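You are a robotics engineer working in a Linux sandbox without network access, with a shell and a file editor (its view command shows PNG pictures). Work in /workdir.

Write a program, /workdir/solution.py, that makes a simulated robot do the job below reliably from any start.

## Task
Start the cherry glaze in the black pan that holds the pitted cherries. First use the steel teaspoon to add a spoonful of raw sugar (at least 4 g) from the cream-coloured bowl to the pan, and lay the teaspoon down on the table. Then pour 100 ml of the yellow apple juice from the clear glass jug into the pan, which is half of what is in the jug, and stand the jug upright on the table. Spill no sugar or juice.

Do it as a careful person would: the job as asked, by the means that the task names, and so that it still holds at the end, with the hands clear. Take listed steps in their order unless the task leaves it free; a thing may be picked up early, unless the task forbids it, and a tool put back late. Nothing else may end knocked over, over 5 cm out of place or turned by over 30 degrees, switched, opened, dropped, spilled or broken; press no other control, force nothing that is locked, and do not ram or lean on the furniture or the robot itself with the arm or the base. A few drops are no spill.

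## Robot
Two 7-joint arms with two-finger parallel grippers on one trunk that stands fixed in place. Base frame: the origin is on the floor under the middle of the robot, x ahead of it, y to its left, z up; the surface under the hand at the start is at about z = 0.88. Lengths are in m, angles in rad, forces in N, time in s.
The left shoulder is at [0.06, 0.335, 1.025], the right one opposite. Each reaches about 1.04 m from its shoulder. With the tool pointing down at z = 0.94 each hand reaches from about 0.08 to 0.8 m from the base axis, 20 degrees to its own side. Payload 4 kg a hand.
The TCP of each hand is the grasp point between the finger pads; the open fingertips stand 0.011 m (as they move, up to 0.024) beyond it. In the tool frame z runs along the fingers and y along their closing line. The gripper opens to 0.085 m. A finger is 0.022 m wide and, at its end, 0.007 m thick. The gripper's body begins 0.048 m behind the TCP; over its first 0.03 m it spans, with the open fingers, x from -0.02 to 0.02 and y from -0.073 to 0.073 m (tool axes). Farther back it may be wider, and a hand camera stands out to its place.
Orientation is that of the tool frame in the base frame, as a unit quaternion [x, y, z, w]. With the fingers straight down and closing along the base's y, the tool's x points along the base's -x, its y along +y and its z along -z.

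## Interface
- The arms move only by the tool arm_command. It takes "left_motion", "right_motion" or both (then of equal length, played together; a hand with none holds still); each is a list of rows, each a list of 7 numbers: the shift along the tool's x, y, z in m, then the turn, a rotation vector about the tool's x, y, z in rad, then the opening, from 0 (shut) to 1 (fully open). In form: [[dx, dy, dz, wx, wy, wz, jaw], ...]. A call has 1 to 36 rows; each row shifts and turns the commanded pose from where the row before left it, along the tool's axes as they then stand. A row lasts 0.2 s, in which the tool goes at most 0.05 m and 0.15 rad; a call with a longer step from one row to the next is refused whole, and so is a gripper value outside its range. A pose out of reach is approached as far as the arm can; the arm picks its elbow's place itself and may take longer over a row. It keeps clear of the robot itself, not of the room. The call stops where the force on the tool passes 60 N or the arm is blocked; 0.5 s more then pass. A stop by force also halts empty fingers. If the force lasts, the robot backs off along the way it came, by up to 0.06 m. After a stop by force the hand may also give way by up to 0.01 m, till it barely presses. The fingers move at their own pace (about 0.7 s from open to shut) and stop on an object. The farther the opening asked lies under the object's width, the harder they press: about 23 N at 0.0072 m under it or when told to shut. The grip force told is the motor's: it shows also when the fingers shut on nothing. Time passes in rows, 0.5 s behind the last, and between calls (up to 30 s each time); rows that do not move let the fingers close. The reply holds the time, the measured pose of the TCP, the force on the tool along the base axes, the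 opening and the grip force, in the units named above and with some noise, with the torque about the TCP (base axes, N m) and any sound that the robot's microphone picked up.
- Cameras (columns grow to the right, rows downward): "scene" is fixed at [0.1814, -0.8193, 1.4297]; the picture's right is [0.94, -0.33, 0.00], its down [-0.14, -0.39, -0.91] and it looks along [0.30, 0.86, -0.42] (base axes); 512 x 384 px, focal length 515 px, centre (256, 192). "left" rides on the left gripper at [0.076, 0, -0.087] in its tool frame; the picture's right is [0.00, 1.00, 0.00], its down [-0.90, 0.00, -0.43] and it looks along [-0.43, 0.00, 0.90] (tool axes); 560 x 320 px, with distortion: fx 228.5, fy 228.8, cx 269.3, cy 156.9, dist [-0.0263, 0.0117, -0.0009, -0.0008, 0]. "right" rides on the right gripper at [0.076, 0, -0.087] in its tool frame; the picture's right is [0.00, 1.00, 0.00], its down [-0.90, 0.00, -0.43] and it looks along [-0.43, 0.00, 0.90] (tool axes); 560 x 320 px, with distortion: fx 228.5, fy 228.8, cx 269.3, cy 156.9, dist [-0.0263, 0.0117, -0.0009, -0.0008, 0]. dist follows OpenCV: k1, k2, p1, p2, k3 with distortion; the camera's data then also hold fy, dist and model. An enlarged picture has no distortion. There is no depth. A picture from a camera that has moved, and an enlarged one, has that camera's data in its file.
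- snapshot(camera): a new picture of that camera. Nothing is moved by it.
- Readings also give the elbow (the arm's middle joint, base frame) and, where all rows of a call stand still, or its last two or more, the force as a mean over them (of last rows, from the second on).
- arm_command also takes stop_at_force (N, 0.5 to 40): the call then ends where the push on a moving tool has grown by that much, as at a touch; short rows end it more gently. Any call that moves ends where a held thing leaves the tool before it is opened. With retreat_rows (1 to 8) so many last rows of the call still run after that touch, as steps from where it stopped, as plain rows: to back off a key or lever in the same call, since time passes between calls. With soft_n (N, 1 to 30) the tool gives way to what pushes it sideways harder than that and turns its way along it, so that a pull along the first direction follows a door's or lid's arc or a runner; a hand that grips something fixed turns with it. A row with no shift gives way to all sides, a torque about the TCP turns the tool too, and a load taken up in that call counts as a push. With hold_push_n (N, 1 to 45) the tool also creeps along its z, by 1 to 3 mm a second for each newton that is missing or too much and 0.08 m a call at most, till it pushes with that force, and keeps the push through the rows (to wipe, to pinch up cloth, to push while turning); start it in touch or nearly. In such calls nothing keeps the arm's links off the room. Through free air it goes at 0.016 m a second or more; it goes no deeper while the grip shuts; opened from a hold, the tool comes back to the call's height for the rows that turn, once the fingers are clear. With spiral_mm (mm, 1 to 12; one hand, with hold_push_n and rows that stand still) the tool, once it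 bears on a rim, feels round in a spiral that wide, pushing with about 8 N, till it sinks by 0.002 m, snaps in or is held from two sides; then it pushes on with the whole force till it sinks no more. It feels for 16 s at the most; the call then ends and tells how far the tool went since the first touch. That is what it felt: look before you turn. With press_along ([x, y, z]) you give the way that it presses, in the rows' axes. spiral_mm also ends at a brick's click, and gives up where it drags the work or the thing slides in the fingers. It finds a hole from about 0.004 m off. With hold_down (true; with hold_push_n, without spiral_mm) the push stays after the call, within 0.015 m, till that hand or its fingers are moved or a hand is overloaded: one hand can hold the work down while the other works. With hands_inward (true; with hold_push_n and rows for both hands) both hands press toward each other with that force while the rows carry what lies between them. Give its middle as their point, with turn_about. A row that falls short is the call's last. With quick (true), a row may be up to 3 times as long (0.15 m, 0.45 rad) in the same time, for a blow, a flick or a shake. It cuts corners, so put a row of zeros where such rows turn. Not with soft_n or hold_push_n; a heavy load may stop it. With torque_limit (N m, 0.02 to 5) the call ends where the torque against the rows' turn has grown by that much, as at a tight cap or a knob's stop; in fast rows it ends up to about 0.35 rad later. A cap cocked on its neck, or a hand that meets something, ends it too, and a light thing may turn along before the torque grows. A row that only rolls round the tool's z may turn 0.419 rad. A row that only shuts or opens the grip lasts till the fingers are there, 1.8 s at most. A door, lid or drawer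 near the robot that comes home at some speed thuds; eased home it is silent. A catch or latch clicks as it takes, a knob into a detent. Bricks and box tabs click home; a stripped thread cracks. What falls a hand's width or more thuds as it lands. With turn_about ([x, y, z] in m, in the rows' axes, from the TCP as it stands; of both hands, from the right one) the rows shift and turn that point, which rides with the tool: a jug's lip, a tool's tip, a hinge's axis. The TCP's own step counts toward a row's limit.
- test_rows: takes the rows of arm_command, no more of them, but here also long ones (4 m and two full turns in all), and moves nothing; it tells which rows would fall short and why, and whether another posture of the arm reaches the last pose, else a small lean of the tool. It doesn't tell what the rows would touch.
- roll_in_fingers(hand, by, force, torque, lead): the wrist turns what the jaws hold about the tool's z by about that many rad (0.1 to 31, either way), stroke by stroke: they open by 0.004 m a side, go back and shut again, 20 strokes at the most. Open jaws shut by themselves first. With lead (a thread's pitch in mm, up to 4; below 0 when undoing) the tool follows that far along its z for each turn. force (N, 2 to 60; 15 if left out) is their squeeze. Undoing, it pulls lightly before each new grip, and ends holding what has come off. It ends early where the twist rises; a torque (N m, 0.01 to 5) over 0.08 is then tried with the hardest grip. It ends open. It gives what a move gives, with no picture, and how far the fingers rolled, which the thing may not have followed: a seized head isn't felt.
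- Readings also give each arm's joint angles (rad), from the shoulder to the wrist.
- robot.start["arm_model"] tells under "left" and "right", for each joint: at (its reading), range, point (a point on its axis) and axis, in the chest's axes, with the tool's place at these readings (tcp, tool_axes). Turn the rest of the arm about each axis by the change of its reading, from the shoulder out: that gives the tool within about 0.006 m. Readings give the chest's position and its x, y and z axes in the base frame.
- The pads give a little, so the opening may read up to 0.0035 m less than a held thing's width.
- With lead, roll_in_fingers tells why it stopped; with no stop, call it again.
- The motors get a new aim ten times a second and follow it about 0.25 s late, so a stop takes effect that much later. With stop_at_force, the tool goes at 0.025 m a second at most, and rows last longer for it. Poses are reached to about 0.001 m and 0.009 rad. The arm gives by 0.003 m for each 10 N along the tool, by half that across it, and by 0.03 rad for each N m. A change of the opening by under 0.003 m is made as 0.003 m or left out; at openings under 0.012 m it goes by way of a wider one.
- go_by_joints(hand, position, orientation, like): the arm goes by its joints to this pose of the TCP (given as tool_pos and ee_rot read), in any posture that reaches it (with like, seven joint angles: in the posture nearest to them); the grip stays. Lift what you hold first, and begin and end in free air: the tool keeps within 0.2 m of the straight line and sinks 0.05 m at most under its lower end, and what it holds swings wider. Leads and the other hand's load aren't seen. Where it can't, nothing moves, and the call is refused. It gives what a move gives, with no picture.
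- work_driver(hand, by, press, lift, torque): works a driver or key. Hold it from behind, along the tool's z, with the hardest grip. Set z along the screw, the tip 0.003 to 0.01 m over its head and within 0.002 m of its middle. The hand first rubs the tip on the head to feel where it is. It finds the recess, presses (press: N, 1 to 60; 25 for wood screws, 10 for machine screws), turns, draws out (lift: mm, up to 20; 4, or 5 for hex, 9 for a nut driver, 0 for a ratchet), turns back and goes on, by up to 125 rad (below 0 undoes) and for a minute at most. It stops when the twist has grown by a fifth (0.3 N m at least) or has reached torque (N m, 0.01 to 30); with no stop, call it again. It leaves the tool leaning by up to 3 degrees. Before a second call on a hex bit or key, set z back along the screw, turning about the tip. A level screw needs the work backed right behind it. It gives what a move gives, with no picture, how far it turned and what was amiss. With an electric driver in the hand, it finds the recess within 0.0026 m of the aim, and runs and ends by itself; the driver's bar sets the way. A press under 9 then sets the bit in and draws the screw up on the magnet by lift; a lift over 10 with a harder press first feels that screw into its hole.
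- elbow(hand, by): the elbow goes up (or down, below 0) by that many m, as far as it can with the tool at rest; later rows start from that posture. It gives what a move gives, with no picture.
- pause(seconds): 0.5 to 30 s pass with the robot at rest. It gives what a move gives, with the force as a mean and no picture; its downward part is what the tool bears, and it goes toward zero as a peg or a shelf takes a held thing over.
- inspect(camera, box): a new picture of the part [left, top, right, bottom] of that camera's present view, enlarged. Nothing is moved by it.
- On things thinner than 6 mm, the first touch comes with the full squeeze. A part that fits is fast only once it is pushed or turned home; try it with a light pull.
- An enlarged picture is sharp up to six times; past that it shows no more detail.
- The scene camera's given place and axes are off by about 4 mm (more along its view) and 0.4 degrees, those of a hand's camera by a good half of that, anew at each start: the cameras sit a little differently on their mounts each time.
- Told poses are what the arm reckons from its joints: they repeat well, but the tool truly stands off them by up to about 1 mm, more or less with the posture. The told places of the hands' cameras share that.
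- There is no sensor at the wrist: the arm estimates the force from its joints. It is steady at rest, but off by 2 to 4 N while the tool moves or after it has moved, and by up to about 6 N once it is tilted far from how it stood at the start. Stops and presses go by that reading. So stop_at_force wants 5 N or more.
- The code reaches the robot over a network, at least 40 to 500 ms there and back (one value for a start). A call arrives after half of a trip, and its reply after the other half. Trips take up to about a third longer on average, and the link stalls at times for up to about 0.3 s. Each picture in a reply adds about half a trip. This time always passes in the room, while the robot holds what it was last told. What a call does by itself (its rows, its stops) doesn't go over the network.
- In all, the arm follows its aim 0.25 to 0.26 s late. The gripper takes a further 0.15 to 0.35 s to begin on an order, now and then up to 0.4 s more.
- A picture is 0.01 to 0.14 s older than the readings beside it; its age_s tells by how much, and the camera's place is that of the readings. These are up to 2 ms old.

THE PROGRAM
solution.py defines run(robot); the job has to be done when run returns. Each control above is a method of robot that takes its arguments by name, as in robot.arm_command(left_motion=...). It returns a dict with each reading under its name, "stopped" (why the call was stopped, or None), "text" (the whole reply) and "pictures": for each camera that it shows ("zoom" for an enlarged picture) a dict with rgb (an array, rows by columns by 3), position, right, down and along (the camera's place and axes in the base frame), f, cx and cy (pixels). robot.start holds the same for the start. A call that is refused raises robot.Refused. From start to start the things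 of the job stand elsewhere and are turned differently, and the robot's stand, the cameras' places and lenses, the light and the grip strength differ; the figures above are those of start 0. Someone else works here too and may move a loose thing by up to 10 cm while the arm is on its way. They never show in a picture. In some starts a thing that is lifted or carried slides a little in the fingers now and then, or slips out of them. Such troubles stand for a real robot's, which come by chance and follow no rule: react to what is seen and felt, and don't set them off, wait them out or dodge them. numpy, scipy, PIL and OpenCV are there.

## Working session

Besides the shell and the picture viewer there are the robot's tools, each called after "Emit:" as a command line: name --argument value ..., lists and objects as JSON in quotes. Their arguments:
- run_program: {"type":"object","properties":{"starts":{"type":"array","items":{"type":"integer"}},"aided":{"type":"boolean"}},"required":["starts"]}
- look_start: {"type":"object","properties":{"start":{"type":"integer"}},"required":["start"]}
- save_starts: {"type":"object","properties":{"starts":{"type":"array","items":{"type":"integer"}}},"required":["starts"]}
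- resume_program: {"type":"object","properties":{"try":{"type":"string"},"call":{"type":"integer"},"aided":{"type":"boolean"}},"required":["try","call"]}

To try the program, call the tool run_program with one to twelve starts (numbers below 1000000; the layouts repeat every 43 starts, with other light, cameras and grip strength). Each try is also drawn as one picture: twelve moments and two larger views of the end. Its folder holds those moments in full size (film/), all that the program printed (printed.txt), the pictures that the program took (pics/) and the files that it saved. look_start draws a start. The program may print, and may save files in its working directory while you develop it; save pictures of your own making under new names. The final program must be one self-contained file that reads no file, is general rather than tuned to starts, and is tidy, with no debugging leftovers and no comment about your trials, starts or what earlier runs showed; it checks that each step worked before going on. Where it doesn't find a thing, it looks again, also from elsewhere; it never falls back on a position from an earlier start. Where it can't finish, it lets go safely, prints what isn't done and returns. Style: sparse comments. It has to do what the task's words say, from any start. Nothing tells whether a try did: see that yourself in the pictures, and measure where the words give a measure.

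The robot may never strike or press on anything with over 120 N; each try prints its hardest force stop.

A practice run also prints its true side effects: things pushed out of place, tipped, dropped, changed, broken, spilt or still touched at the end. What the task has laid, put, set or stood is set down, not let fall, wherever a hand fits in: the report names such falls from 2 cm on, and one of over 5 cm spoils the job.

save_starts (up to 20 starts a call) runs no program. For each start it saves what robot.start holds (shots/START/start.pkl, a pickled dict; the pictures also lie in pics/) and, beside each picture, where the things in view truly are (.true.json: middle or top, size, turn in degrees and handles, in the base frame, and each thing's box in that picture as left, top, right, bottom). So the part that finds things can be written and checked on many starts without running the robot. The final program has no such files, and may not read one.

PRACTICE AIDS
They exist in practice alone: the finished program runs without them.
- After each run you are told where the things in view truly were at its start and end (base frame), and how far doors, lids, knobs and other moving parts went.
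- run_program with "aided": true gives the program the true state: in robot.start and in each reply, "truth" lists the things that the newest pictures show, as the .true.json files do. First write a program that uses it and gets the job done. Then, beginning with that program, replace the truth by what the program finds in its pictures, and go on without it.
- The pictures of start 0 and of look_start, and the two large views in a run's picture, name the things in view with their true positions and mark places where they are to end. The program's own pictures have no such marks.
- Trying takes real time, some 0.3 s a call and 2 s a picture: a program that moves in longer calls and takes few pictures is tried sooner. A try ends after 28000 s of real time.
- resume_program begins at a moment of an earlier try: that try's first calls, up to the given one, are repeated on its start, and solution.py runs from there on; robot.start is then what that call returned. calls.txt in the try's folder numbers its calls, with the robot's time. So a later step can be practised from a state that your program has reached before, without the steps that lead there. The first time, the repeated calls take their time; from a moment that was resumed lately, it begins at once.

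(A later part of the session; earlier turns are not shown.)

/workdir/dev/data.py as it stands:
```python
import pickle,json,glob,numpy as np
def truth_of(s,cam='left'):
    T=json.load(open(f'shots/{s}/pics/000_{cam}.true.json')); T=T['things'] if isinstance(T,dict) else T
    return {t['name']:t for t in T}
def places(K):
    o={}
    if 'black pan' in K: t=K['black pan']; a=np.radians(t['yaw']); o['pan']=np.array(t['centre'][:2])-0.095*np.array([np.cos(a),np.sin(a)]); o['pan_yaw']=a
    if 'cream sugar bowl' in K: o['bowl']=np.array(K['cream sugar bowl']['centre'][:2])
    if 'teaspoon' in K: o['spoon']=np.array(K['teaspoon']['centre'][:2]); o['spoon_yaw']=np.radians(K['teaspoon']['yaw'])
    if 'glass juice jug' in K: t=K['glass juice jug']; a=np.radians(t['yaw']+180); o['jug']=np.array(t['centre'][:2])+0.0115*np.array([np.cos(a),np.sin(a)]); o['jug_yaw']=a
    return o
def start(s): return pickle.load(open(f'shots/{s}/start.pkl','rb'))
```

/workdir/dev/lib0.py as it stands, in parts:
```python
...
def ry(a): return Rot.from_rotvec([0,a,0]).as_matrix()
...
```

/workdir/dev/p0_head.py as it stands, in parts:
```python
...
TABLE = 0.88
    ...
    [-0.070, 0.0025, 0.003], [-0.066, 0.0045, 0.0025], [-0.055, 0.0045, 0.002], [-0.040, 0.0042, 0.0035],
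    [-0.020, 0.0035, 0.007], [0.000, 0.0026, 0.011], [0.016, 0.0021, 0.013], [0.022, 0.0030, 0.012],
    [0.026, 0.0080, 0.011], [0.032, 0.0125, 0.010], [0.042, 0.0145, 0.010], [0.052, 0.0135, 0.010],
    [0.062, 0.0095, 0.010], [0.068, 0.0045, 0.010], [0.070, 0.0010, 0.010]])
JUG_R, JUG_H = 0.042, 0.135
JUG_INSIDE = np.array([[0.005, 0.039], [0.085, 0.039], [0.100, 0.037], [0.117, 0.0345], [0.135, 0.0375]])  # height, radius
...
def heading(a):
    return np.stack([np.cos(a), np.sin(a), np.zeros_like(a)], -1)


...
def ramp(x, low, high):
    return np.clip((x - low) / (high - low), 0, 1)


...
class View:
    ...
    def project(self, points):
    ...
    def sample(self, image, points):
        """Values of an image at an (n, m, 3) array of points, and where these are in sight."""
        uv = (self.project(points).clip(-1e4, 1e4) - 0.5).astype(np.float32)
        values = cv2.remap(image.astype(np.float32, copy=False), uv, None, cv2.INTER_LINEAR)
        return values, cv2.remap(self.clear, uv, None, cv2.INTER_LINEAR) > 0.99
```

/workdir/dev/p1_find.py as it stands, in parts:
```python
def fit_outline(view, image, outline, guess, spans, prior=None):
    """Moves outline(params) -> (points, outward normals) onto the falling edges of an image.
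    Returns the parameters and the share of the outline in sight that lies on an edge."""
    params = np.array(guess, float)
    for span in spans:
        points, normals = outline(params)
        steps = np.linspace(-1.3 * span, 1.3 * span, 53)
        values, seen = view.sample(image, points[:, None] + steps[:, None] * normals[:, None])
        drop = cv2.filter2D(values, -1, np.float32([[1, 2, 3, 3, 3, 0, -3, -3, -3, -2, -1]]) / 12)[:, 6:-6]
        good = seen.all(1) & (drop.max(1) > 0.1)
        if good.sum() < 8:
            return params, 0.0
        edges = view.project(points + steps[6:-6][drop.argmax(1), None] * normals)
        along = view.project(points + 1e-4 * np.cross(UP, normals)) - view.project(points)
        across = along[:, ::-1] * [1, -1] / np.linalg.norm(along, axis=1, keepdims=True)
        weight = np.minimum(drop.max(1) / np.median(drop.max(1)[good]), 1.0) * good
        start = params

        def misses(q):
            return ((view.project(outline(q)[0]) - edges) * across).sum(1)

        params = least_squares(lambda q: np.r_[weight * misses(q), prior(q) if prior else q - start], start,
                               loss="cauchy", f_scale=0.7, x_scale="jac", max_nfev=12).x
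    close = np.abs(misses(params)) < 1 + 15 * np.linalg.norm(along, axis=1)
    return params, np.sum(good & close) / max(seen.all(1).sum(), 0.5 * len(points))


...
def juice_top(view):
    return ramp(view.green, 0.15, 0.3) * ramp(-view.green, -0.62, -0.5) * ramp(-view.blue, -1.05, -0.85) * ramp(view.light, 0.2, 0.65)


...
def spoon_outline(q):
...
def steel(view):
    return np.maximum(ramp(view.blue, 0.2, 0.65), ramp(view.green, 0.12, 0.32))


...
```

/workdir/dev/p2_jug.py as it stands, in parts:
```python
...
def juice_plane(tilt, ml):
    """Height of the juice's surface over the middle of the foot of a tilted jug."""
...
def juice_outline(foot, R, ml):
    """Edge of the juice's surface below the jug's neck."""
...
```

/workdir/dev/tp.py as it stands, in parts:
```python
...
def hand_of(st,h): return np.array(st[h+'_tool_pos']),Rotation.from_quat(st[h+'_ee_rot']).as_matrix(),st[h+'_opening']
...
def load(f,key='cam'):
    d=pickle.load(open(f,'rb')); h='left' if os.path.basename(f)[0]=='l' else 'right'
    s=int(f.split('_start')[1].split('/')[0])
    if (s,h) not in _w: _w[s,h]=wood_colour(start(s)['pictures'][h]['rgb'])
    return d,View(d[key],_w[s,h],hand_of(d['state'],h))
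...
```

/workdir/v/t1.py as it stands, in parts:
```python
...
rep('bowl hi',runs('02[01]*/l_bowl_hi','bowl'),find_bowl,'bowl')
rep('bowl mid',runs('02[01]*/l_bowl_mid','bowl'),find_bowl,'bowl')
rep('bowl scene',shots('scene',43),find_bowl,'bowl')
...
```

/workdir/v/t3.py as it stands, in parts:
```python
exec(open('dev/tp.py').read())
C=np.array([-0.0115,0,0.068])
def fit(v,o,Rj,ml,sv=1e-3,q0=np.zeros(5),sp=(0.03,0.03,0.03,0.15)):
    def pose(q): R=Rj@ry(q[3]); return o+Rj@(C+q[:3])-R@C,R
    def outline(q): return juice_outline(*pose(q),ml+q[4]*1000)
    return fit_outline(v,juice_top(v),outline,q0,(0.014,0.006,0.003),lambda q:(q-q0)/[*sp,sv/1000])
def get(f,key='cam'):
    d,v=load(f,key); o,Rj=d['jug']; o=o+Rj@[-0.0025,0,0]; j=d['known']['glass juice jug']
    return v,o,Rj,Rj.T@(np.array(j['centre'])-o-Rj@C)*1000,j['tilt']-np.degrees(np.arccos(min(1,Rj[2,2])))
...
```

View /workdir/v/a.png

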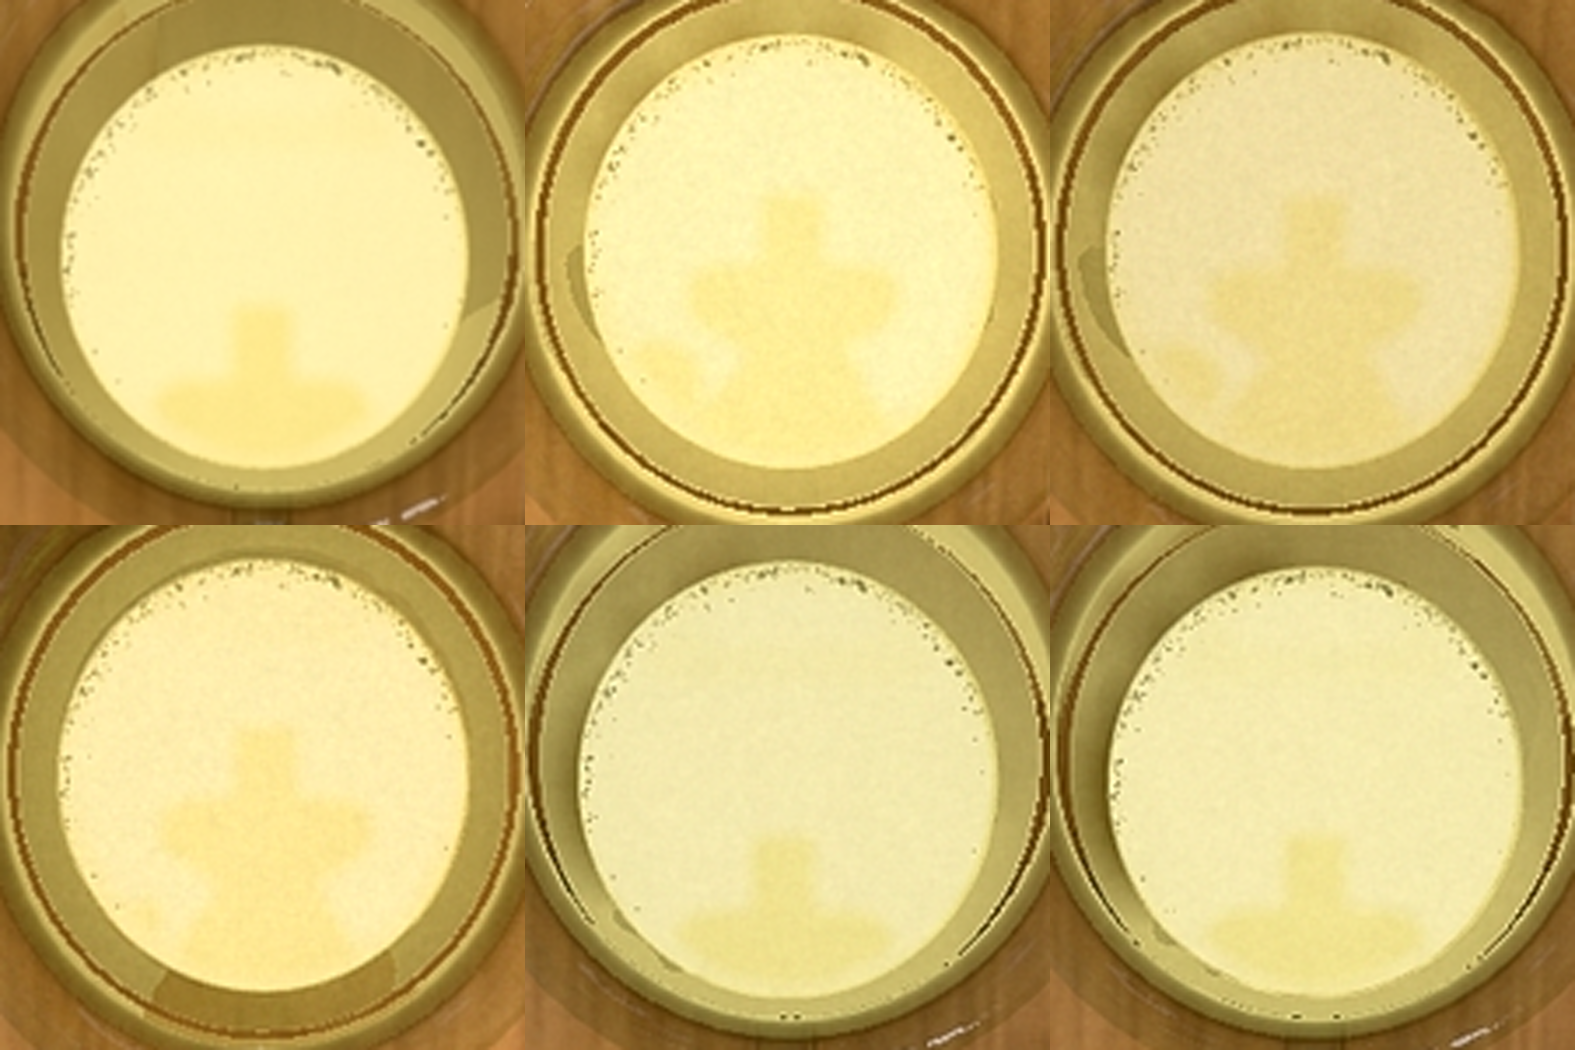

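```bash
cd /workdir; cat > v/t5.py <<'EOF'
exec(open('v/t3.py').read().split("if __name__")[0])
np.set_printoptions(precision=2,suppress=True,linewidth=170)
Fr=[]
for pat in ('023*/r_?t58','023*/r_?t48','02[01]*/r_t62','023*/r_?w'):
    for f in sorted(glob.glob('runs/'+pat+'.pkl')):
        v,o,Rj,e,dt=get(f)
        if abs(dt)>8: continue
        q,sh=fit(v,o,Rj,200)
        if sh<0.8: continue
        R=Rj@ry(q[3]); foot=o+Rj@(C+q[:3])-R@C; P,N=juice_outline(foot,R,200)
        steps=np.linspace(-0.004,0.004,81); val,seen=v.sample(juice_top(v),P[:,None]+steps[:,None]*N[:,None])
        drop=cv2.filter2D(val,-1,np.float32([[1,2,3,3,3,3,3,0,-3,-3,-3,-3,-3,-2,-1]]))[:,8:-8]; E=P+steps[8:-8][drop.argmax(1),None]*N
        E=E[seen.all(1)]; rays=E-v.eye
        if abs(dt)<0.65 and np.abs(e).max()<2.6: dt=0.0
        Fr.append((f,v.eye,rays,o,Rj,q,dt))
pickle.dump(Fr,open('v/fr.pkl','wb')); print(len(Fr))
EOF
python3 v/t5.py; cat > v/t6.py <<'EOF'
exec(open('v/t3.py').read().split("if __name__")[0])
np.set_printoptions(precision=2,suppress=True,linewidth=170)
Fr=pickle.load(open('v/fr.pkl','rb'))
import matplotlib; matplotlib.use('Agg')
EOF
python3 v/t6.py
```

```text
76Traceback (most recent call last):
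  File "/workdir/v/t6.py", line 4, in <module>
    import matplotlib; matplotlib.use('Agg')
    ^^^^^^^^^^^^^^^^^
ModuleNotFoundError: No module named 'matplotlib'
```

```bash
cd /workdir; cat > v/t6.py <<'EOF'
exec(open('v/t3.py').read().split("if __name__")[0])
np.set_printoptions(precision=2,suppress=True,linewidth=170)
Fr=pickle.load(open('v/fr.pkl','rb'))
from scipy.sparse import lil_matrix
ZK=np.array([0.005,0.06,0.075,0.085,0.095,0.105,0.117,0.135])
def res1(fr,q,ml):
    f,eye,rays,o,Rj,_,dt=fr; R=Rj@ry(q[3]); foot=o+Rj@(C+q[:3])-R@C
    H=foot[2]+juice_plane(np.arccos(R[2,2]),ml); X=(eye+rays*((H-eye[2])/rays[:,2:3])-foot)@R
    t=np.arccos(R[2,2]); side=np.hypot(X[:,0],X[:,1])-np.interp(X[:,2],*JUG_INSIDE.T); bot=(JUG_INSIDE[0,0]-X[:,2])*np.cos(t)/np.sin(t)*1.0
    return np.maximum(side,bot)*1000,X
def setg(g):
    global JUG_INSIDE
    JUG_INSIDE=np.c_[ZK,np.r_[0.039,g[:6]/1000,0.0375]]; return g[6]
def allres(x):
    ml=setg(x[:7]); Q=x[7:].reshape(-1,4)*[1e-3,1e-3,1e-3,np.pi/180]
    return np.concatenate([np.r_[res1(fr,q,ml)[0]*0.5,(np.degrees(q[3])-fr[6])/0.35] for fr,q in zip(Fr,Q)]+[(x[:6]-g0[:6])/3])
g0=np.array([39,39,39,37.7,36.3,34.5,200.]); x0=np.r_[g0,np.array([fr[5][:4]*[1e3,1e3,1e3,180/np.pi] for fr in Fr]).ravel()]
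n=len(allres(x0)); S=lil_matrix((n,len(x0))); S[:,:7]=1; k=0
for i,fr in enumerate(Fr): m=len(fr[2])+1; S[k:k+m,7+4*i:11+4*i]=1; k+=m
r=least_squares(allres,x0,jac_sparsity=S,loss='soft_l1',f_scale=0.25,max_nfev=60,x_scale='jac'); print(r.x[:7],r.cost,(allres(x0)**2).sum()/2)
ml=setg(r.x[:7]); Q=r.x[7:].reshape(-1,4); 
by={}
for fr,q in zip(Fr,Q):
    q=q*[1e-3,1e-3,1e-3,np.pi/180]; s=least_squares(lambda q:res1(fr,q,ml)[0],q,loss='cauchy',f_scale=0.4,x_scale='jac')
    by.setdefault(fr[0].split('/r_')[1].lstrip('012')[:-4],[]).append((np.degrees(s.x[3])-fr[6],np.median(np.abs(s.fun))))
for k,a in by.items(): a=np.array(a); print(k,a[:,0].mean().round(2),a[:,0].std().round(2),'res',a[:,1].mean().round(2),a[:,0].round(1))
EOF
python3 v/t6.py
```

```text
[ 37.79  37.47  36.8   35.03  33.17  30.39 199.88] 126.64756664017438 650.1994775409756
t58 0.6 0.76 res 0.23 [ 0.7 -0.1  0.6  3.   0.2  0.7  0.3  0.4 -0.   0.3 -0.2  1.3  1.2  0.8  1.5 -0.4  0.3  0.4]
t48 0.01 0.39 res 0.16 [ 0.6  0.7  0.3  0.3  0.1 -0.6 -0.2 -0.4  0.   0.2  0.4  0.4 -0.8 -0.3 -0.  -0.2 -0.3 -0. ]
t62 -0.77 0.65 res 0.16 [ 0.2 -0.7 -0.6 -1.  -0.9 -1.  -1.4 -1.3 -1.4 -0.8 -1.1 -1.4 -0.1 -0.7 -1.7 -0.8 -0.5  0.5 -0.6 -1.2 -1.4  1. ]
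w 0.21 0.97 res 0.21 [ 0.7  0.2 -0.2  0.3  0.3  1.3  0.1 -0.9 -0.2  0.7  0.3 -0.4 -1.2  3.4 -0.5  0.1  0.4 -0.8]
```

```bash
cd /workdir; cat > v/t7.py <<'EOF'
exec(open('v/t3.py').read().split("if __name__")[0])
ims=[]
for r,c in (('5',1),('9',0),('28',0),('41',1)):
  for n in ('grip','low','t30','t48','t58'):
    v,o,Rj,e,dt=get(f'runs/023_start{r}/r_{c}{n}.pkl')
    a=heading(np.linspace(0,2*np.pi,360)); rr=np.linspace(0.030,0.046,128)
    P=o+(rr[:,None,None]*a+[0,0,0.115])@Rj.T
    im=np.dstack([v.sample(v.cam['rgb'][...,k],P)[0] for k in (2,1,0)]).astype(np.uint8); cv2.putText(im,f'{r} {n}',(2,12),0,0.45,(0,0,255)); ims.append(im)
cv2.imwrite('v/a.png',np.hstack([np.vstack(ims[i:i+5]) for i in (0,5,10,15)]))
EOF
python3 v/t7.py
```

```text
(no output)
```

View /workdir/v/a.png

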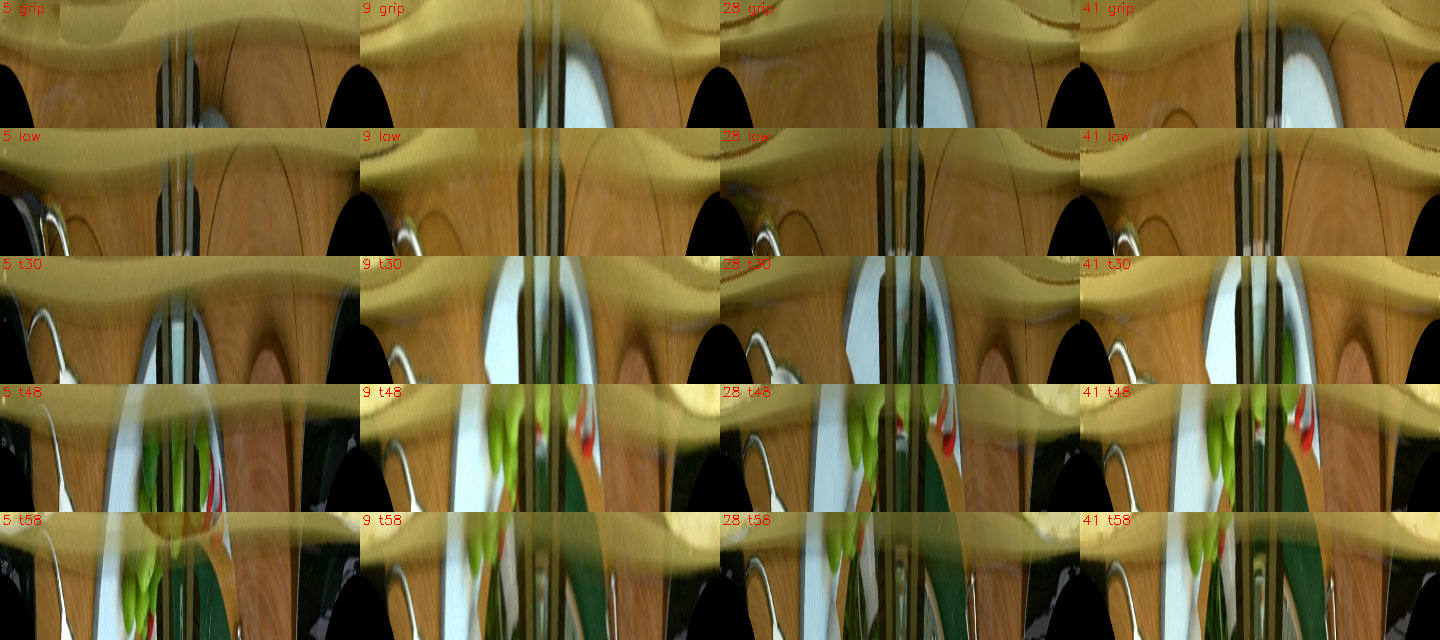

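```bash
cd /workdir; cat > v/t8.py <<'EOF'
exec(open('dev/tp.py').read())
for r in sorted(glob.glob('runs/02[01]*')):
    out=[r[5:].replace('start','')]
    for n in ('held','bowl_hi','bowl_mid','bowl_lo','full','pan','dump','empty','back'):
        d=pickle.load(open(f'{r}/l_{n}.pkl','rb')); p,R,g=hand_of(d['state'],'left'); pts,Rts=d['held']; s=d['known']['teaspoon']; e=R@Rts
        o=e.T@(np.array(s['centre'])-p-R@(pts+Rts@[0,0,0.007]))*1000; dt=s['tilt']-np.degrees(np.arccos(min(1,e[2,2])))
        out.append('%s:%d,%d,%d/%d g%.1f'%(n[-4:],*o.round(),round(dt),g*1000) if (np.abs(o).max()>2.5 or abs(dt)>2.5) and g>0.002 else ('.' if g>0.002 else 'X'))
    print(*out)
EOF
python3 v/t8.py; grep -h "touch\|^grip\|bowl pushed" runs/021*/log.txt | sort | awk '{printf "%s; ", $0}' | cut -c1-2500
```

```text
020_0 . . . . . . . mpty:1,0,0/3 g8.1 back:1,-1,0/3 g8.1
020_11 . . . . . . . mpty:0,0,0/3 g8.0 back:0,-1,0/3 g8.0
020_19 . . . . . . . . .
020_22 held:0,0,0/3 g8.1 l_hi:-1,0,-1/3 g8.1 . l_lo:0,0,0/3 g8.1 . . dump:-3,-1,-1/5 g7.7 mpty:-3,0,-2/6 g7.7 back:-4,0,-2/5 g7.7
020_24 . . . . . . . . .
020_27 held:0,0,0/18 g8.1 l_hi:1,1,0/21 g8.1 _mid:-1,1,0/21 g8.1 l_lo:0,2,0/4 g8.1 full:-1,2,0/21 g8.1 pan:0,1,1/22 g8.1 dump:0,2,0/3 g8.1 mpty:0,1,1/25 g8.1 back:-1,2,1/92 g2.8
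020_28 . . . . . . dump:-4,0,-1/4 g7.6 mpty:-4,-1,-1/4 g7.6 back:-4,0,0/4 g7.6
020_3 held:0,0,0/3 g7.9 l_hi:0,0,1/3 g7.9 _mid:0,0,0/3 g7.9 . . . . . .
020_36 . . . . full:0,0,0/3 g7.9 pan:0,1,0/3 g7.9 dump:-3,0,-2/6 g7.7 mpty:-5,0,-2/6 g7.7 back:-7,0,-2/8 g7.7
020_41 . . . . . pan:0,0,0/3 g8.0 . mpty:-1,0,-1/3 g8.0 back:0,1,-1/3 g8.0
020_5 . X X X X X X X X
020_9 X X X X X X X X X
021_0 . . . . . pan:1,0,0/3 g8.1 . mpty:1,0,-1/4 g8.1 back:0,0,0/4 g8.1
021_11 . . . . . . . . .
021_12 . . . . . . . . .
021_13 X X X X X X X X X
021_19 held:0,-1,1/4 g8.2 l_hi:0,-1,0/4 g8.2 _mid:0,-1,0/4 g8.2 . full:1,-1,1/5 g8.2 pan:1,-1,1/5 g8.2 dump:0,-1,0/-4 g8.2 mpty:0,0,0/6 g8.2 back:0,-1,0/6 g8.2
021_22 . l_hi:0,1,0/3 g8.1 _mid:0,1,0/4 g8.1 l_lo:0,1,0/3 g8.1 full:0,0,0/3 g8.1 pan:-3,1,-1/5 g8.1 dump:-3,0,-1/5 g7.7 mpty:-3,0,-1/5 g7.7 back:-3,0,-1/5 g7.7
021_24 . . . . . . . . .
021_27 . l_hi:0,0,1/3 g8.1 _mid:0,0,1/3 g8.1 . full:0,1,1/4 g8.1 pan:1,1,0/8 g8.1 dump:0,0,-1/3 g8.1 mpty:0,0,-1/8 g8.1 back:1,-1,-1/14 g8.1
021_28 . . . . full:-1,0,0/4 g8.0 pan:-1,-1,0/4 g8.0 . mpty:-1,-1,-1/3 g8.0 back:0,-1,0/3 g8.0
021_3 . . . . . . . . .
021_36 . l_hi:-1,0,-1/5 g7.9 _mid:0,0,-1/5 g7.9 l_lo:0,0,0/4 g7.9 full:-1,0,0/4 g7.9 pan:0,0,0/4 g7.9 dump:-1,0,-1/3 g7.9 mpty:-1,0,0/4 g7.9 back:-1,0,-1/3 g7.9
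021_41 held:1,0,0/15 g8.0 l_hi:0,0,0/20 g8.0 _mid:0,2,2/91 g2.9 l_lo:0,2,1/44 g2.9 full:1,2,1/93 g2.9 pan:0,1,1/92 g2.9 dump:0,1,1/70 g2.9 mpty:0,2,1/92 g2.9 back:0,2,1/92 g2.9
bowl pushed [-0.001 -0.002  0.   ]; bowl pushed [-0.001 -0.002  0.   ]; bowl pushed [-0.001 -0.002  0.   ]; bowl pushed [-0.001 -0.002  0.   ]; bowl pushed [-0.001 -0.002  0.   ]; bowl pushed [-0.001 -0.003  0.   ]; bowl pushed [-0.001 -0.003  0.   ]; bowl pushed [-0.001 -0.003  0.   ]; bowl pushed [-0.001 -0.004  0.   ]; bowl pushed [-0.001 -0.004  0.   ]; bowl pushed [-0.001 -0.004  0.   ]; bowl pushed [0.    0.001 0.   ]; grip 0.0079 25.9 [0.8, -0.6, -1.1]; grip 0.0079 31.8 [-0.1, 0.2, -0.7]; grip 0.008 22.6 [-1.1, -1.8, 0.8]; grip 0.008 27.2 [1.3, -2.0, -0.8]; grip 0.008 32.4 [0.8, 1.3, 1.0]; grip 0.008 35.1 [-0.6, 2.3, 1.7]; grip 0.008 40.0 [-1.8, 0.4, 0.2]; grip 0.008 42.6 [0.4, 0.7, -0.1]; grip 0.0081 22.4 [1.0, -0.5, 0.7]; grip 0.0081 27.3 [0.6, -1.2, 0.8]; grip 0.0081 29.9 [-1.4, 0.8, -1.6]; grip 0.0082 32.8 [1.9, 0.5, 2.7]; gripped t 101.9 jug off [ 1.2  0.4 -0.3] tilt 0 0.3 yaw -90.0 0.0115; gripped t 107.2 jug off [0.9 0.  0.6] tilt 0 0.3 yaw -90.0 0.0115; gripped t 109.2 jug off [1.1 0.2 0.1] tilt 0 0.3 yaw -90.0 0.0115; gripped t 121.7 jug off [ 1.  -0.1  0.2] tilt 0 0.2 yaw -90.0 0.0116; gripped t 78.4 jug off [ 0.7  0.2 -1.9] tilt 0 0.1 yaw -90.0 0.0115; gripped t 81.6 jug off [ 1.  -0.1 -1.5] tilt 0 0.1 yaw -90.0 0.0116; gripped t 95.7 jug off [-0.1  0.5  0.1] tilt 0 0.4 yaw -90.0 0.0115; gripped t 96.4 jug off [ 0.8 -0.5 -1.5] tilt 0 0.1 yaw -90.0 0.0115; gripped t 97.8 jug off [ 0.6  0.1 -1.6] tilt 0 0.1 yaw -90.0 0.0116; gripped t 98.2 jug off [ 0.7 -0.  -0.3] tilt 0 0.2 yaw -90.0 0.0116; gripped t 98.4 jug off [ 1.4 -0.2  0.1] tilt 0 0.1 yaw -90.0 0.0117; gripped t 98.9 jug off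 [ 0.6 -0.3 -0.6] tilt 0 0.4 yaw -90.0 0.0115; lay touch [ 0.0001 -0.0006 -0.0001]; lay touch [ 0.0002 -0.0004 -0.0003]; lay touch [ 0.0005 -0.0005 -0.0001]; lay touch [ 0.0012  0.0009 -0.0002]; lay touch [-0.0002  0.0004 -0.0007]; lay touch [-0.0002 -0.0001 -0.0004]; lay touch [-0.0002 -0.0004 -0.0006]; lay touch [-0.0003  0.0003 -0.0006]; lay touch [-0.0003 -0.0003 -0.0002]; lay touch [-0.0004 -0.0003 -0.0001]; lay touch [-0.0005  0.     -0.0009]; lay touch [0.0003 0.0006 0.0002]; touch [ 0.0002 -0.     -0.0001]; touch [ 0.0003 -0.0002  0.0004]; touch [ 0.0008 -0.0001  0.0004]; touch [-0.0001 -0.0001  0.0004]; touch [-0.0001 -0.0004  0.0003]; touch [-0.0002 -0.0002  0.0004]; touch [0.0003 0.0004 0.0007]; touch [0.0005 0.     0.0005]; touch [0.0005 0.0002 0.0003]; touch [0.0006 0.0004 0.0003]; touch [0.0008 0.0001 0.0003]; touch [0.0009 0.0002 0.0007]; 
```

```bash
cd /workdir; cat > v/t8.py <<'EOF'
exec(open('dev/tp.py').read())
P0,N0=spoon_outline([0,0,0]); P0=P0-[0,0,TABLE]
PIV=np.array([-0.03,0,0.005])
def fit(v,o,R):
    def outline(q):
        Q=R@Rotation.from_rotvec(q[3:]).as_matrix(); return o+R@(PIV+q[:3])+(P0-PIV)@Q.T,N0@Q.T
    return fit_outline(v,steel(v),outline,np.zeros(6),(0.005,0.002,0.0015),lambda q:q/[0.004,0.003,0.003,0.3,0.1,0.05]),outline
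ims=[]
for r in sorted(glob.glob('runs/02[01]*')):
    out=[r[5:].replace('start','')]
    for n in ('held','back'):
        d,v=load(f'{r}/l_{n}.pkl'); p,R,g=hand_of(d['state'],'left'); pts,Rts=d['held']; s=d['known']['teaspoon']; e=R@Rts
        if g<0.006: continue
        (q,sh),ol=fit(v,p+R@pts,e); o=e.T@(np.array(s['centre'])-p-R@(pts+Rts@[0,0,0.007]))*1000
        out.append('| true %s tilt %d fit %s %s sh %.2f'%(o.round(0),s['tilt'],q[:3]*1000,np.degrees(q[3:]),sh))
        if (r[5:],n) in (('020_start27','held'),('021_start41','held'),('021_start27','back'),('021_start0','held'),('020_start36','back'),('021_start11','held'),('020_start24','held'),('021_start12','back')):
            im=cv2.resize(d['cam']['rgb'][:280,230:300,::-1],None,fx=3,fy=3,interpolation=cv2.INTER_CUBIC)
            for u in v.project(ol(q)[0]): cv2.circle(im,(int((u[0]-230)*3),int(u[1]*3)),1,(0,0,255),-1)
            cv2.putText(im,'%s %d'%(r[5:].replace('start',''),s['tilt']),(2,830),0,0.6,(0,255,255)); ims.append(im)
    print(*out)
cv2.imwrite('v/a.png',np.hstack(ims))
EOF
python3 v/t8.py
```

```text
020_0 | true [-0. -0. -0.] tilt 1 fit [1.7 3.  4.7] [-4.1  3.4 -0.1] sh 1.00 | true [ 1. -1. -0.] tilt 3 fit [1.7 2.6 1.1] [-7.9 -0.  -0.8] sh 0.97
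020_11 | true [ 0. -0. -0.] tilt 1 fit [ 2.  -2.4  0.5] [-3.2  1.7 -0.4] sh 1.00 | true [ 0. -1.  0.] tilt 3 fit [ 2.5 -4.2  0.8] [-9.3  0.2 -0.2] sh 1.00
020_19 | true [ 1. -0. -0.] tilt 1 fit [ 4.9 -0.7 24.1] [-9.8 15.2  1.6] sh 1.00 | true [-1. -1. -0.] tilt 1 fit [2.3 2.3 0.6] [ 1.8 -0.7 -2.2] sh 0.97
020_22 | true [-0. -0. -0.] tilt 3 fit [ 0.3 -1.2 -0.3] [-6.1  1.8 -1.2] sh 1.00 | true [-4. -0. -2.] tilt 5 fit [-2.1 -1.   0.4] [ 1.5  7.8 -0.3] sh 1.00
020_24 | true [-0.  0. -0.] tilt 0 fit [2.  0.1 1.3] [-8.  -0.7  0.8] sh 0.78 | true [-0.  0. -0.] tilt 1 fit [1.8 0.1 1. ] [-8.6 -0.5  0.7] sh 0.78
020_27 | true [-0.  0.  0.] tilt 18 fit [0.7 1.2 0.2] [17.9  1.9  2.8] sh 1.00
020_28 | true [ 1. -1.  0.] tilt 2 fit [ 2.7 -0.7  1.9] [-3.6  1.5 -0.5] sh 1.00 | true [-4. -0. -0.] tilt 4 fit [-0.4  0.  16.2] [ 3.1 13.2 -0.4] sh 1.00
020_3 | true [-0.  0. -0.] tilt 3 fit [ 1.2 -1.1 -3.1] [-0.7  1.   1.4] sh 0.92 | true [-1. -0.  1.] tilt 2 fit [ 0.9 -1.  -1.2] [-0.3  0.2  1.3] sh 0.92
020_36 | true [-0.  1.  2.] tilt 0 fit [3.4 4.5 0.1] [ 1.6  1.6 -0.8] sh 0.95 | true [-7.  0. -2.] tilt 8 fit [-0.5  4.8 15.9] [ 2.  18.3 -1.4] sh 1.00
020_41 | true [-0.  1. -0.] tilt 1 fit [-0.7  1.9 15.4] [-7.9 13.5  1.3] sh 1.00 | true [-0.  1. -1.] tilt 3 fit [-2.   4.4  0.8] [ 1.   6.8 -1.4] sh 0.95
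020_5 | true [-0. -0.  0.] tilt 1 fit [-0.9 -2.2  0.2] [-6.1  3.1 -0.2] sh 0.75
020_9
021_0 | true [-0. -0. -0.] tilt 1 fit [1.5 3.5 0.8] [-5.9  0.6 -0.3] sh 0.99 | true [0. 0. 0.] tilt 4 fit [1.7 3.7 1.2] [-8.2  0.1 -1.3] sh 0.97
021_11 | true [0. 1. 0.] tilt 0 fit [ 1.5 -1.8  0.3] [-0.2  2.  -0.3] sh 1.00 | true [-1.  1.  1.] tilt 0 fit [ 1.8 -1.5  0.1] [-0.2  1.2 -0.6] sh 1.00
021_12 | true [-0.  0. -0.] tilt 1 fit [-2.1  2.6  0.5] [-1.9  2.4 -0.6] sh 1.00 | true [-1.  0.  0.] tilt 2 fit [-2.9  2.4  0.2] [-4.2  1.5 -0.9] sh 0.97
021_13
021_19 | true [ 0. -1.  1.] tilt 4 fit [2.5 2.5 0.6] [-1.4 -0.5 -2.4] sh 0.98 | true [ 0. -1. -0.] tilt 6 fit [2.2 2.4 0.6] [-3.1 -0.7 -2.9] sh 0.97
021_22 | true [-0.  1. -0.] tilt 1 fit [ 0.4 -0.5  0.1] [-3.4  2.6 -0.6] sh 1.00 | true [-3. -0. -1.] tilt 5 fit [-1.4 -0.5  4.5] [ 0.6 10.7 -0.3] sh 1.00
021_24 | true [-0.  0. -0.] tilt 1 fit [ 2.1 -0.2  1. ] [-9.  -0.6  0.6] sh 0.80 | true [ 0.  0. -0.] tilt 1 fit [ 2.  -0.3  1.7] [-9.7 -1.1  0.5] sh 0.78
021_27 | true [ 1. -1.  0.] tilt 2 fit [ 1.3  0.9 -0.3] [-9.9  1.1 -0.1] sh 1.00 | true [ 1. -1. -1.] tilt 14 fit [ 0.9  1.5 -0.3] [-18.6   2.8  -2.3] sh 1.00
021_28 | true [-0. -1. -0.] tilt 2 fit [ 2.8 -0.4  0.1] [-5.7 -0.1 -1.2] sh 1.00 | true [-0. -1.  0.] tilt 3 fit [ 2.  -0.7  0.1] [-4.7  1.  -0.8] sh 0.95
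021_3 | true [0. 1. 0.] tilt 1 fit [ 2.  -0.3 -2.1] [-0.3  0.8  0.5] sh 0.89 | true [-0. -0. -1.] tilt 0 fit [ 1.8 -0.4 -1.9] [-0.3  0.8  0.3] sh 0.90
021_36 | true [ 1. -0.  1.] tilt 2 fit [4.  3.1 0.7] [-4.4  1.7 -0.7] sh 0.92 | true [-1.  0. -1.] tilt 4 fit [2.5 3.7 1. ] [-1.2  4.2 -0.6] sh 0.94
021_41 | true [ 1. -0. -0.] tilt 16 fit [-0.9  1.6 -0.7] [14.   2.4  2.2] sh 0.87
```

View /workdir/v/a.png

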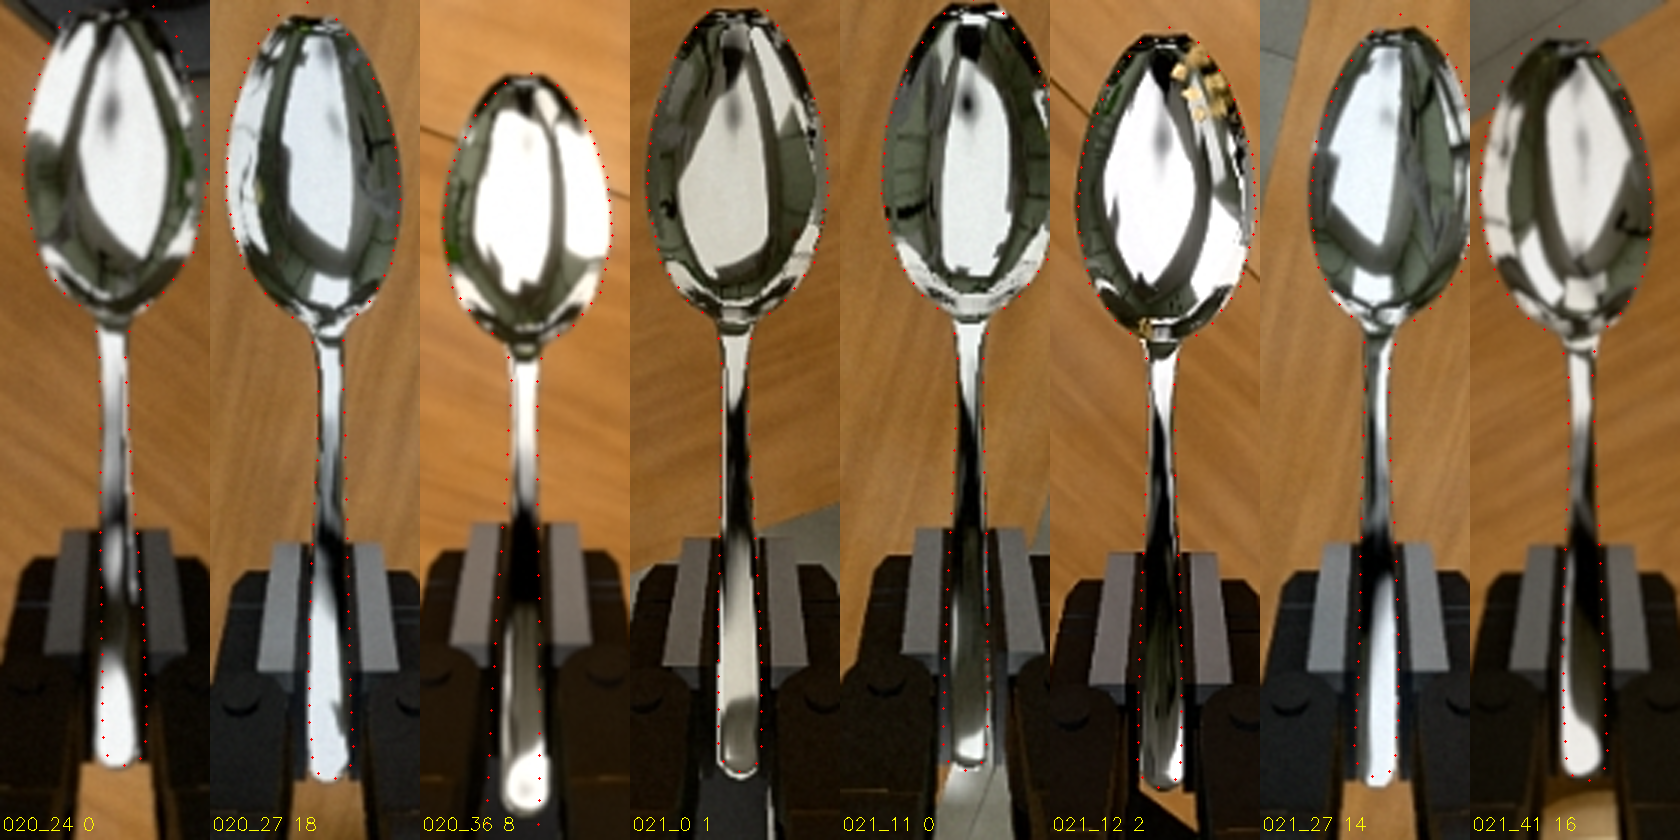

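```bash
cd /workdir; python3 - <<'EOF'
s=open('dev/p1_find.py').read()
a=s.index("        params = least_squares("); b=s.index("    close = ")
s=s[:a]+"""        def costs(q):
            miss = misses(q)
            return np.r_[weight * miss / (1 + (miss / 0.7) ** 2) ** 0.35, prior(q) if prior else q - start]

        params = least_squares(costs, start, x_scale="jac", max_nfev=12).x
"""+s[b:]
s=s.replace("""        edges = view.project(points + steps[6:-6][drop.argmax(1), None] * normals)
""","""        peak = np.maximum(drop - 0.8 * drop.max(1, keepdims=True), 0) + 1e-9
        peak *= np.abs(np.arange(41) - drop.argmax(1)[:, None]) <= 6
        edges = view.project(points + (peak @ steps[6:-6] / peak.sum(1))[:, None] * normals)
""")
open('dev/p1_find.py','w').write(s)
EOF
cat > v/t9.py <<'EOF'
exec(open('dev/tp.py').read())
np.set_printoptions(precision=2,suppress=True,linewidth=170)
PIV=np.array([-0.03,0,0.005]); A=[];L=[]
P0,N0=spoon_outline([0,0,0]); P0=P0-[0,0,TABLE]
for r in sorted(glob.glob('runs/02[01]*')):
    for n in ('held','back'):
        d,v=load(f'{r}/l_{n}.pkl'); p,R,g=hand_of(d['state'],'left'); pts,Rts=d['held']; s=d['known']['teaspoon']; e=R@Rts; o=p+R@pts
        if g<0.006 or s['tilt']>1: continue
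        def outline(q):
            Q=e@Rotation.from_rotvec(q[3:]).as_matrix(); return o+e@(PIV+q[:3])+(P0-PIV)@Q.T,N0@Q.T
        q,sh=fit_outline(v,steel(v),outline,np.zeros(6),(0.005,0.002,0.0015),lambda q:q/[0.004,0.004,0.0005,0.001,0.001,0.05])
        if sh<0.9: continue
        P,N=outline(q); st=np.linspace(-0.002,0.002,81); val,seen=v.sample(steel(v),P[:,None]+st[:,None]*N[:,None])
        drop=cv2.filter2D(val,-1,np.float32([[1,2,3,3,3,3,3,0,-3,-3,-3,-3,-3,-2,-1]])/18)[:,8:-8]
        A.append(np.where(seen.all(1)&(drop.max(1)>0.3),st[8:-8][drop.argmax(1)],np.nan)*1000); L.append(q[:3]*1000)
A=np.array(A); m=(len(P0)-2)//2
import warnings; warnings.simplefilter('ignore')
print(len(A),np.mean(L,0)); M=np.nanmedian(A,0); S=np.nanstd(A,0)
for i in range(m):
    if np.isfinite(M[i]): print('u %.0f half %.2f  left %.2f right %.2f sd %.2f %.2f -> %.2f'%(P0[i,0]*1000,P0[i,1]*1000,M[i],M[m+i],S[i],S[m+i],P0[i,1]*1000+(M[i]+M[m+i])/2/N0[i,1]))
print(M[-2:])
EOF
python3 v/t9.py
```

```text
11 [ 1.21  1.53 -0.14]
u -12 half 3.14  left -0.35 right -0.02 sd 0.00 0.13 -> 2.95
u -8 half 2.96  left -0.80 right -0.27 sd 0.54 0.35 -> 2.42
u -4 half 2.78  left -0.60 right -0.05 sd 0.49 0.42 -> 2.45
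u 0 half 2.60  left -0.35 right -0.05 sd 0.50 0.55 -> 2.40
u 4 half 2.47  left -0.35 right -0.45 sd 0.46 0.27 -> 2.07
u 8 half 2.35  left -0.20 right -0.42 sd 0.57 0.30 -> 2.04
u 12 half 2.22  left 0.00 right -0.05 sd 0.39 0.22 -> 2.20
u 16 half 2.10  left 0.20 right 0.10 sd 0.28 0.12 -> 2.25
u 20 half 2.70  left 0.10 right -0.10 sd 0.35 0.10 -> 2.70
u 24 half 5.50  left -0.35 right -0.42 sd 0.37 0.54 -> 4.88
u 26 half 8.00  left -0.30 right -0.50 sd 0.48 0.26 -> 7.43
u 28 half 9.50  left 0.25 right -0.05 sd 0.33 0.50 -> 9.63
u 30 half 11.00  left 0.10 right -0.05 sd 0.28 0.59 -> 11.03
u 32 half 12.50  left -0.40 right -0.50 sd 0.27 0.49 -> 12.00
u 34 half 12.90  left -0.05 right -0.20 sd 0.31 0.17 -> 12.77
u 36 half 13.30  left 0.00 right 0.10 sd 0.39 0.25 -> 13.35
u 38 half 13.70  left -0.15 right 0.15 sd 0.61 0.27 -> 13.70
u 40 half 14.10  left -0.25 right -0.05 sd 0.42 0.27 -> 13.95
u 42 half 14.50  left -0.30 right -0.12 sd 0.35 0.40 -> 14.29
u 44 half 14.30  left 0.00 right 0.10 sd 0.21 0.26 -> 14.35
u 46 half 14.10  left 0.03 right 0.25 sd 0.22 0.26 -> 14.24
u 48 half 13.90  left -0.02 right 0.25 sd 0.36 0.31 -> 14.01
u 50 half 13.70  left -0.15 right 0.00 sd 0.30 0.26 -> 13.62
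u 52 half 13.50  left -0.35 right -0.18 sd 0.36 0.28 -> 13.23
u 54 half 12.70  left 0.05 right 0.05 sd 0.13 0.24 -> 12.75
u 56 half 11.90  left 0.25 right 0.25 sd 0.51 0.24 -> 12.17
u 58 half 11.10  left 0.25 right -1.05 sd 0.46 0.76 -> 10.67
u 60 half 10.30  left 0.15 right -1.30 sd 0.66 0.44 -> 9.68
u 62 half 9.50  left -0.50 right -1.27 sd 0.46 0.44 -> 8.46
u 64 half 7.83  left -0.60 right -1.10 sd 0.49 0.36 -> 6.73
u 66 half 6.17  left -0.70 right -0.88 sd 0.46 0.70 -> 5.14
u 68 half 4.50  left -0.70 right -0.85 sd 0.25 0.54 -> 3.23
[-0.3 -1.6]
```

```bash
cd /workdir; python3 - <<'EOF'
s=open('dev/p0_head.py').read()
a=s.index("    [-0.020, 0.0035"); b=s.index("JUG_R, JUG_H")
s=s[:a]+"""    [-0.020, 0.0034, 0.007], [0.000, 0.0025, 0.011], [0.016, 0.0022, 0.013], [0.022, 0.0028, 0.012],
    [0.025, 0.0048, 0.011], [0.029, 0.0095, 0.010], [0.033, 0.0120, 0.010], [0.039, 0.0137, 0.010],
    [0.045, 0.0144, 0.010], [0.051, 0.0137, 0.010], [0.057, 0.0121, 0.010], [0.063, 0.0089, 0.010],
    [0.067, 0.0057, 0.010], [0.070, 0.0025, 0.010]])
"""+s[b:]
open('dev/p0_head.py','w').write(s)
EOF
cat > v/t8.py <<'EOF'
exec(open('dev/tp.py').read())
P0,N0=spoon_outline([0,0,0]); P0=P0-[0,0,TABLE]
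PIV=np.array([-0.03,0,0.005])
def fit(v,o,R,img,pr):
    def outline(q):
        Q=R@Rotation.from_rotvec(q[3:]).as_matrix(); return o+R@(PIV+q[:3])+(P0-PIV)@Q.T,N0@Q.T
    return fit_outline(v,img,outline,np.zeros(6),(0.005,0.002,0.0015),lambda q:q/pr)
D=[]
for r in sorted(glob.glob('runs/02[01]*')):
    for n in ('held','back'):
        d,v=load(f'{r}/l_{n}.pkl'); p,R,g=hand_of(d['state'],'left'); pts,Rts=d['held']; s=d['known']['teaspoon']; e=R@Rts
        if g>0.006: D.append((v,p+R@pts,e,s['tilt']))
o=np.argsort([d[3] for d in D],kind='stable'); D=[D[i] for i in o]; print('true ',*['%3d'%d[3] for d in D])
for name,mk,pr in (('steel',steel,[0.004,0.003,0.002,0.3,0.1,0.05]),
    ('lum',lambda v:np.maximum(steel(v),ramp(np.abs(v.light+0.1),0.25,0.7)),[0.004,0.003,0.002,0.3,0.1,0.05]),
    ('lum2',lambda v:np.maximum(steel(v),ramp(np.abs(v.light+0.1),0.25,0.7)),[0.004,0.003,0.002,0.2,0.1,0.015])):
    Q=np.array([fit(v,o,e,mk(v),pr)[0] for v,o,e,t in D]); print(name,*['%3d'%x for x in np.degrees(Q[:,3]).round()]); print('pitch',*['%3d'%x for x in np.degrees(Q[:,4]).round()]); print('dx   ',*['%3d'%x for x in (Q[:,0]*1000).round()])
EOF
python3 v/t8.py
```

```text
true    0   0   0   0   0   1   1   1   1   1   1   1   1   1   1   1   1   1   2   2   2   2   2   2   3   3   3   3   3   3   4   4   4   4   5   5   6   8  14  16  18
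steel  -4  -1   0  -1   0  -6  -2  -2  -3  -8  -5  -2  -7  -6  -8  -7  -6   1  -5   0  -8  -6  -7  -4  -8  -7  -9   1  -5  -5   0 -10  -6  -4   2   2  -8  -3 -17  14  19
pitch  -2   0   0   0   2  -1   0  -2  -2  -2   2   1  -1   0   1  -2  -3   2   0   1   0   1  -1   1  -2  -1   1   3   5   0   1  -2  -2   3   6   5  -2   6   3   2   0
dx      1   2   0   1   0   0   1   2   1   1  -4  -2   0  -3  -1   1   1   0   1  -1  -4   0   1   3   0   1  -1   0  -3   1  -3   1   1   1  -4  -3   1  -4   0  -2  -1
lum  -4  -4  -2  -3   0  -4  -6  -5  -4  -8  -8  -1  -6  -7  -7  -7  -6   1  -6  -1  -8  -6  -7  -4  -5  -6 -10   1  -3  -6   1  -8  -7  -6   3   2  -9  -5 -16  14  19
pitch  -2   0  -1  -1   2  -2  -1  -2  -1  -2   1   0  -2  -1   0  -2  -2   2  -2   1  -1   0  -1   0  -1  -1   0   3   5  -1   0  -2  -2   2   6   6  -3   6   4   1   1
dx      1   2   0   1   0   1   1   2   2   1  -3  -2   0  -3  -1   1   1   0   2   0  -4   0   2   3   0   1  -1   0  -3   1  -3   1   2   1  -3  -2   1  -4   0  -2   0
lum2  -1  -4  -2  -3   1  -4  -5  -6  -4  -6  -7  -1  -6  -7  -6  -5  -4   2  -6   2  -8  -6  -8  -4  -5  -7 -10   4  -3  -6   1  -9  -7  -5   1   1  -9  -5 -18  14  19
pitch  -2   0  -1  -1   2  -2  -1  -2  -1  -2   1   0  -2  -1   0  -2  -2   2  -2   1  -1   0  -1   0  -1  -1   0   3   5  -1   0  -2  -2   2   6   6  -2   6   4   1   2
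dx      1   2   0   1   0   1   1   2   2   1  -3  -2   0  -3  -1   1   1   0   2   0  -4   0   2   3   0   1  -1   0  -3   1  -3   1   2   1  -3  -2   1  -4   0  -2   0
```

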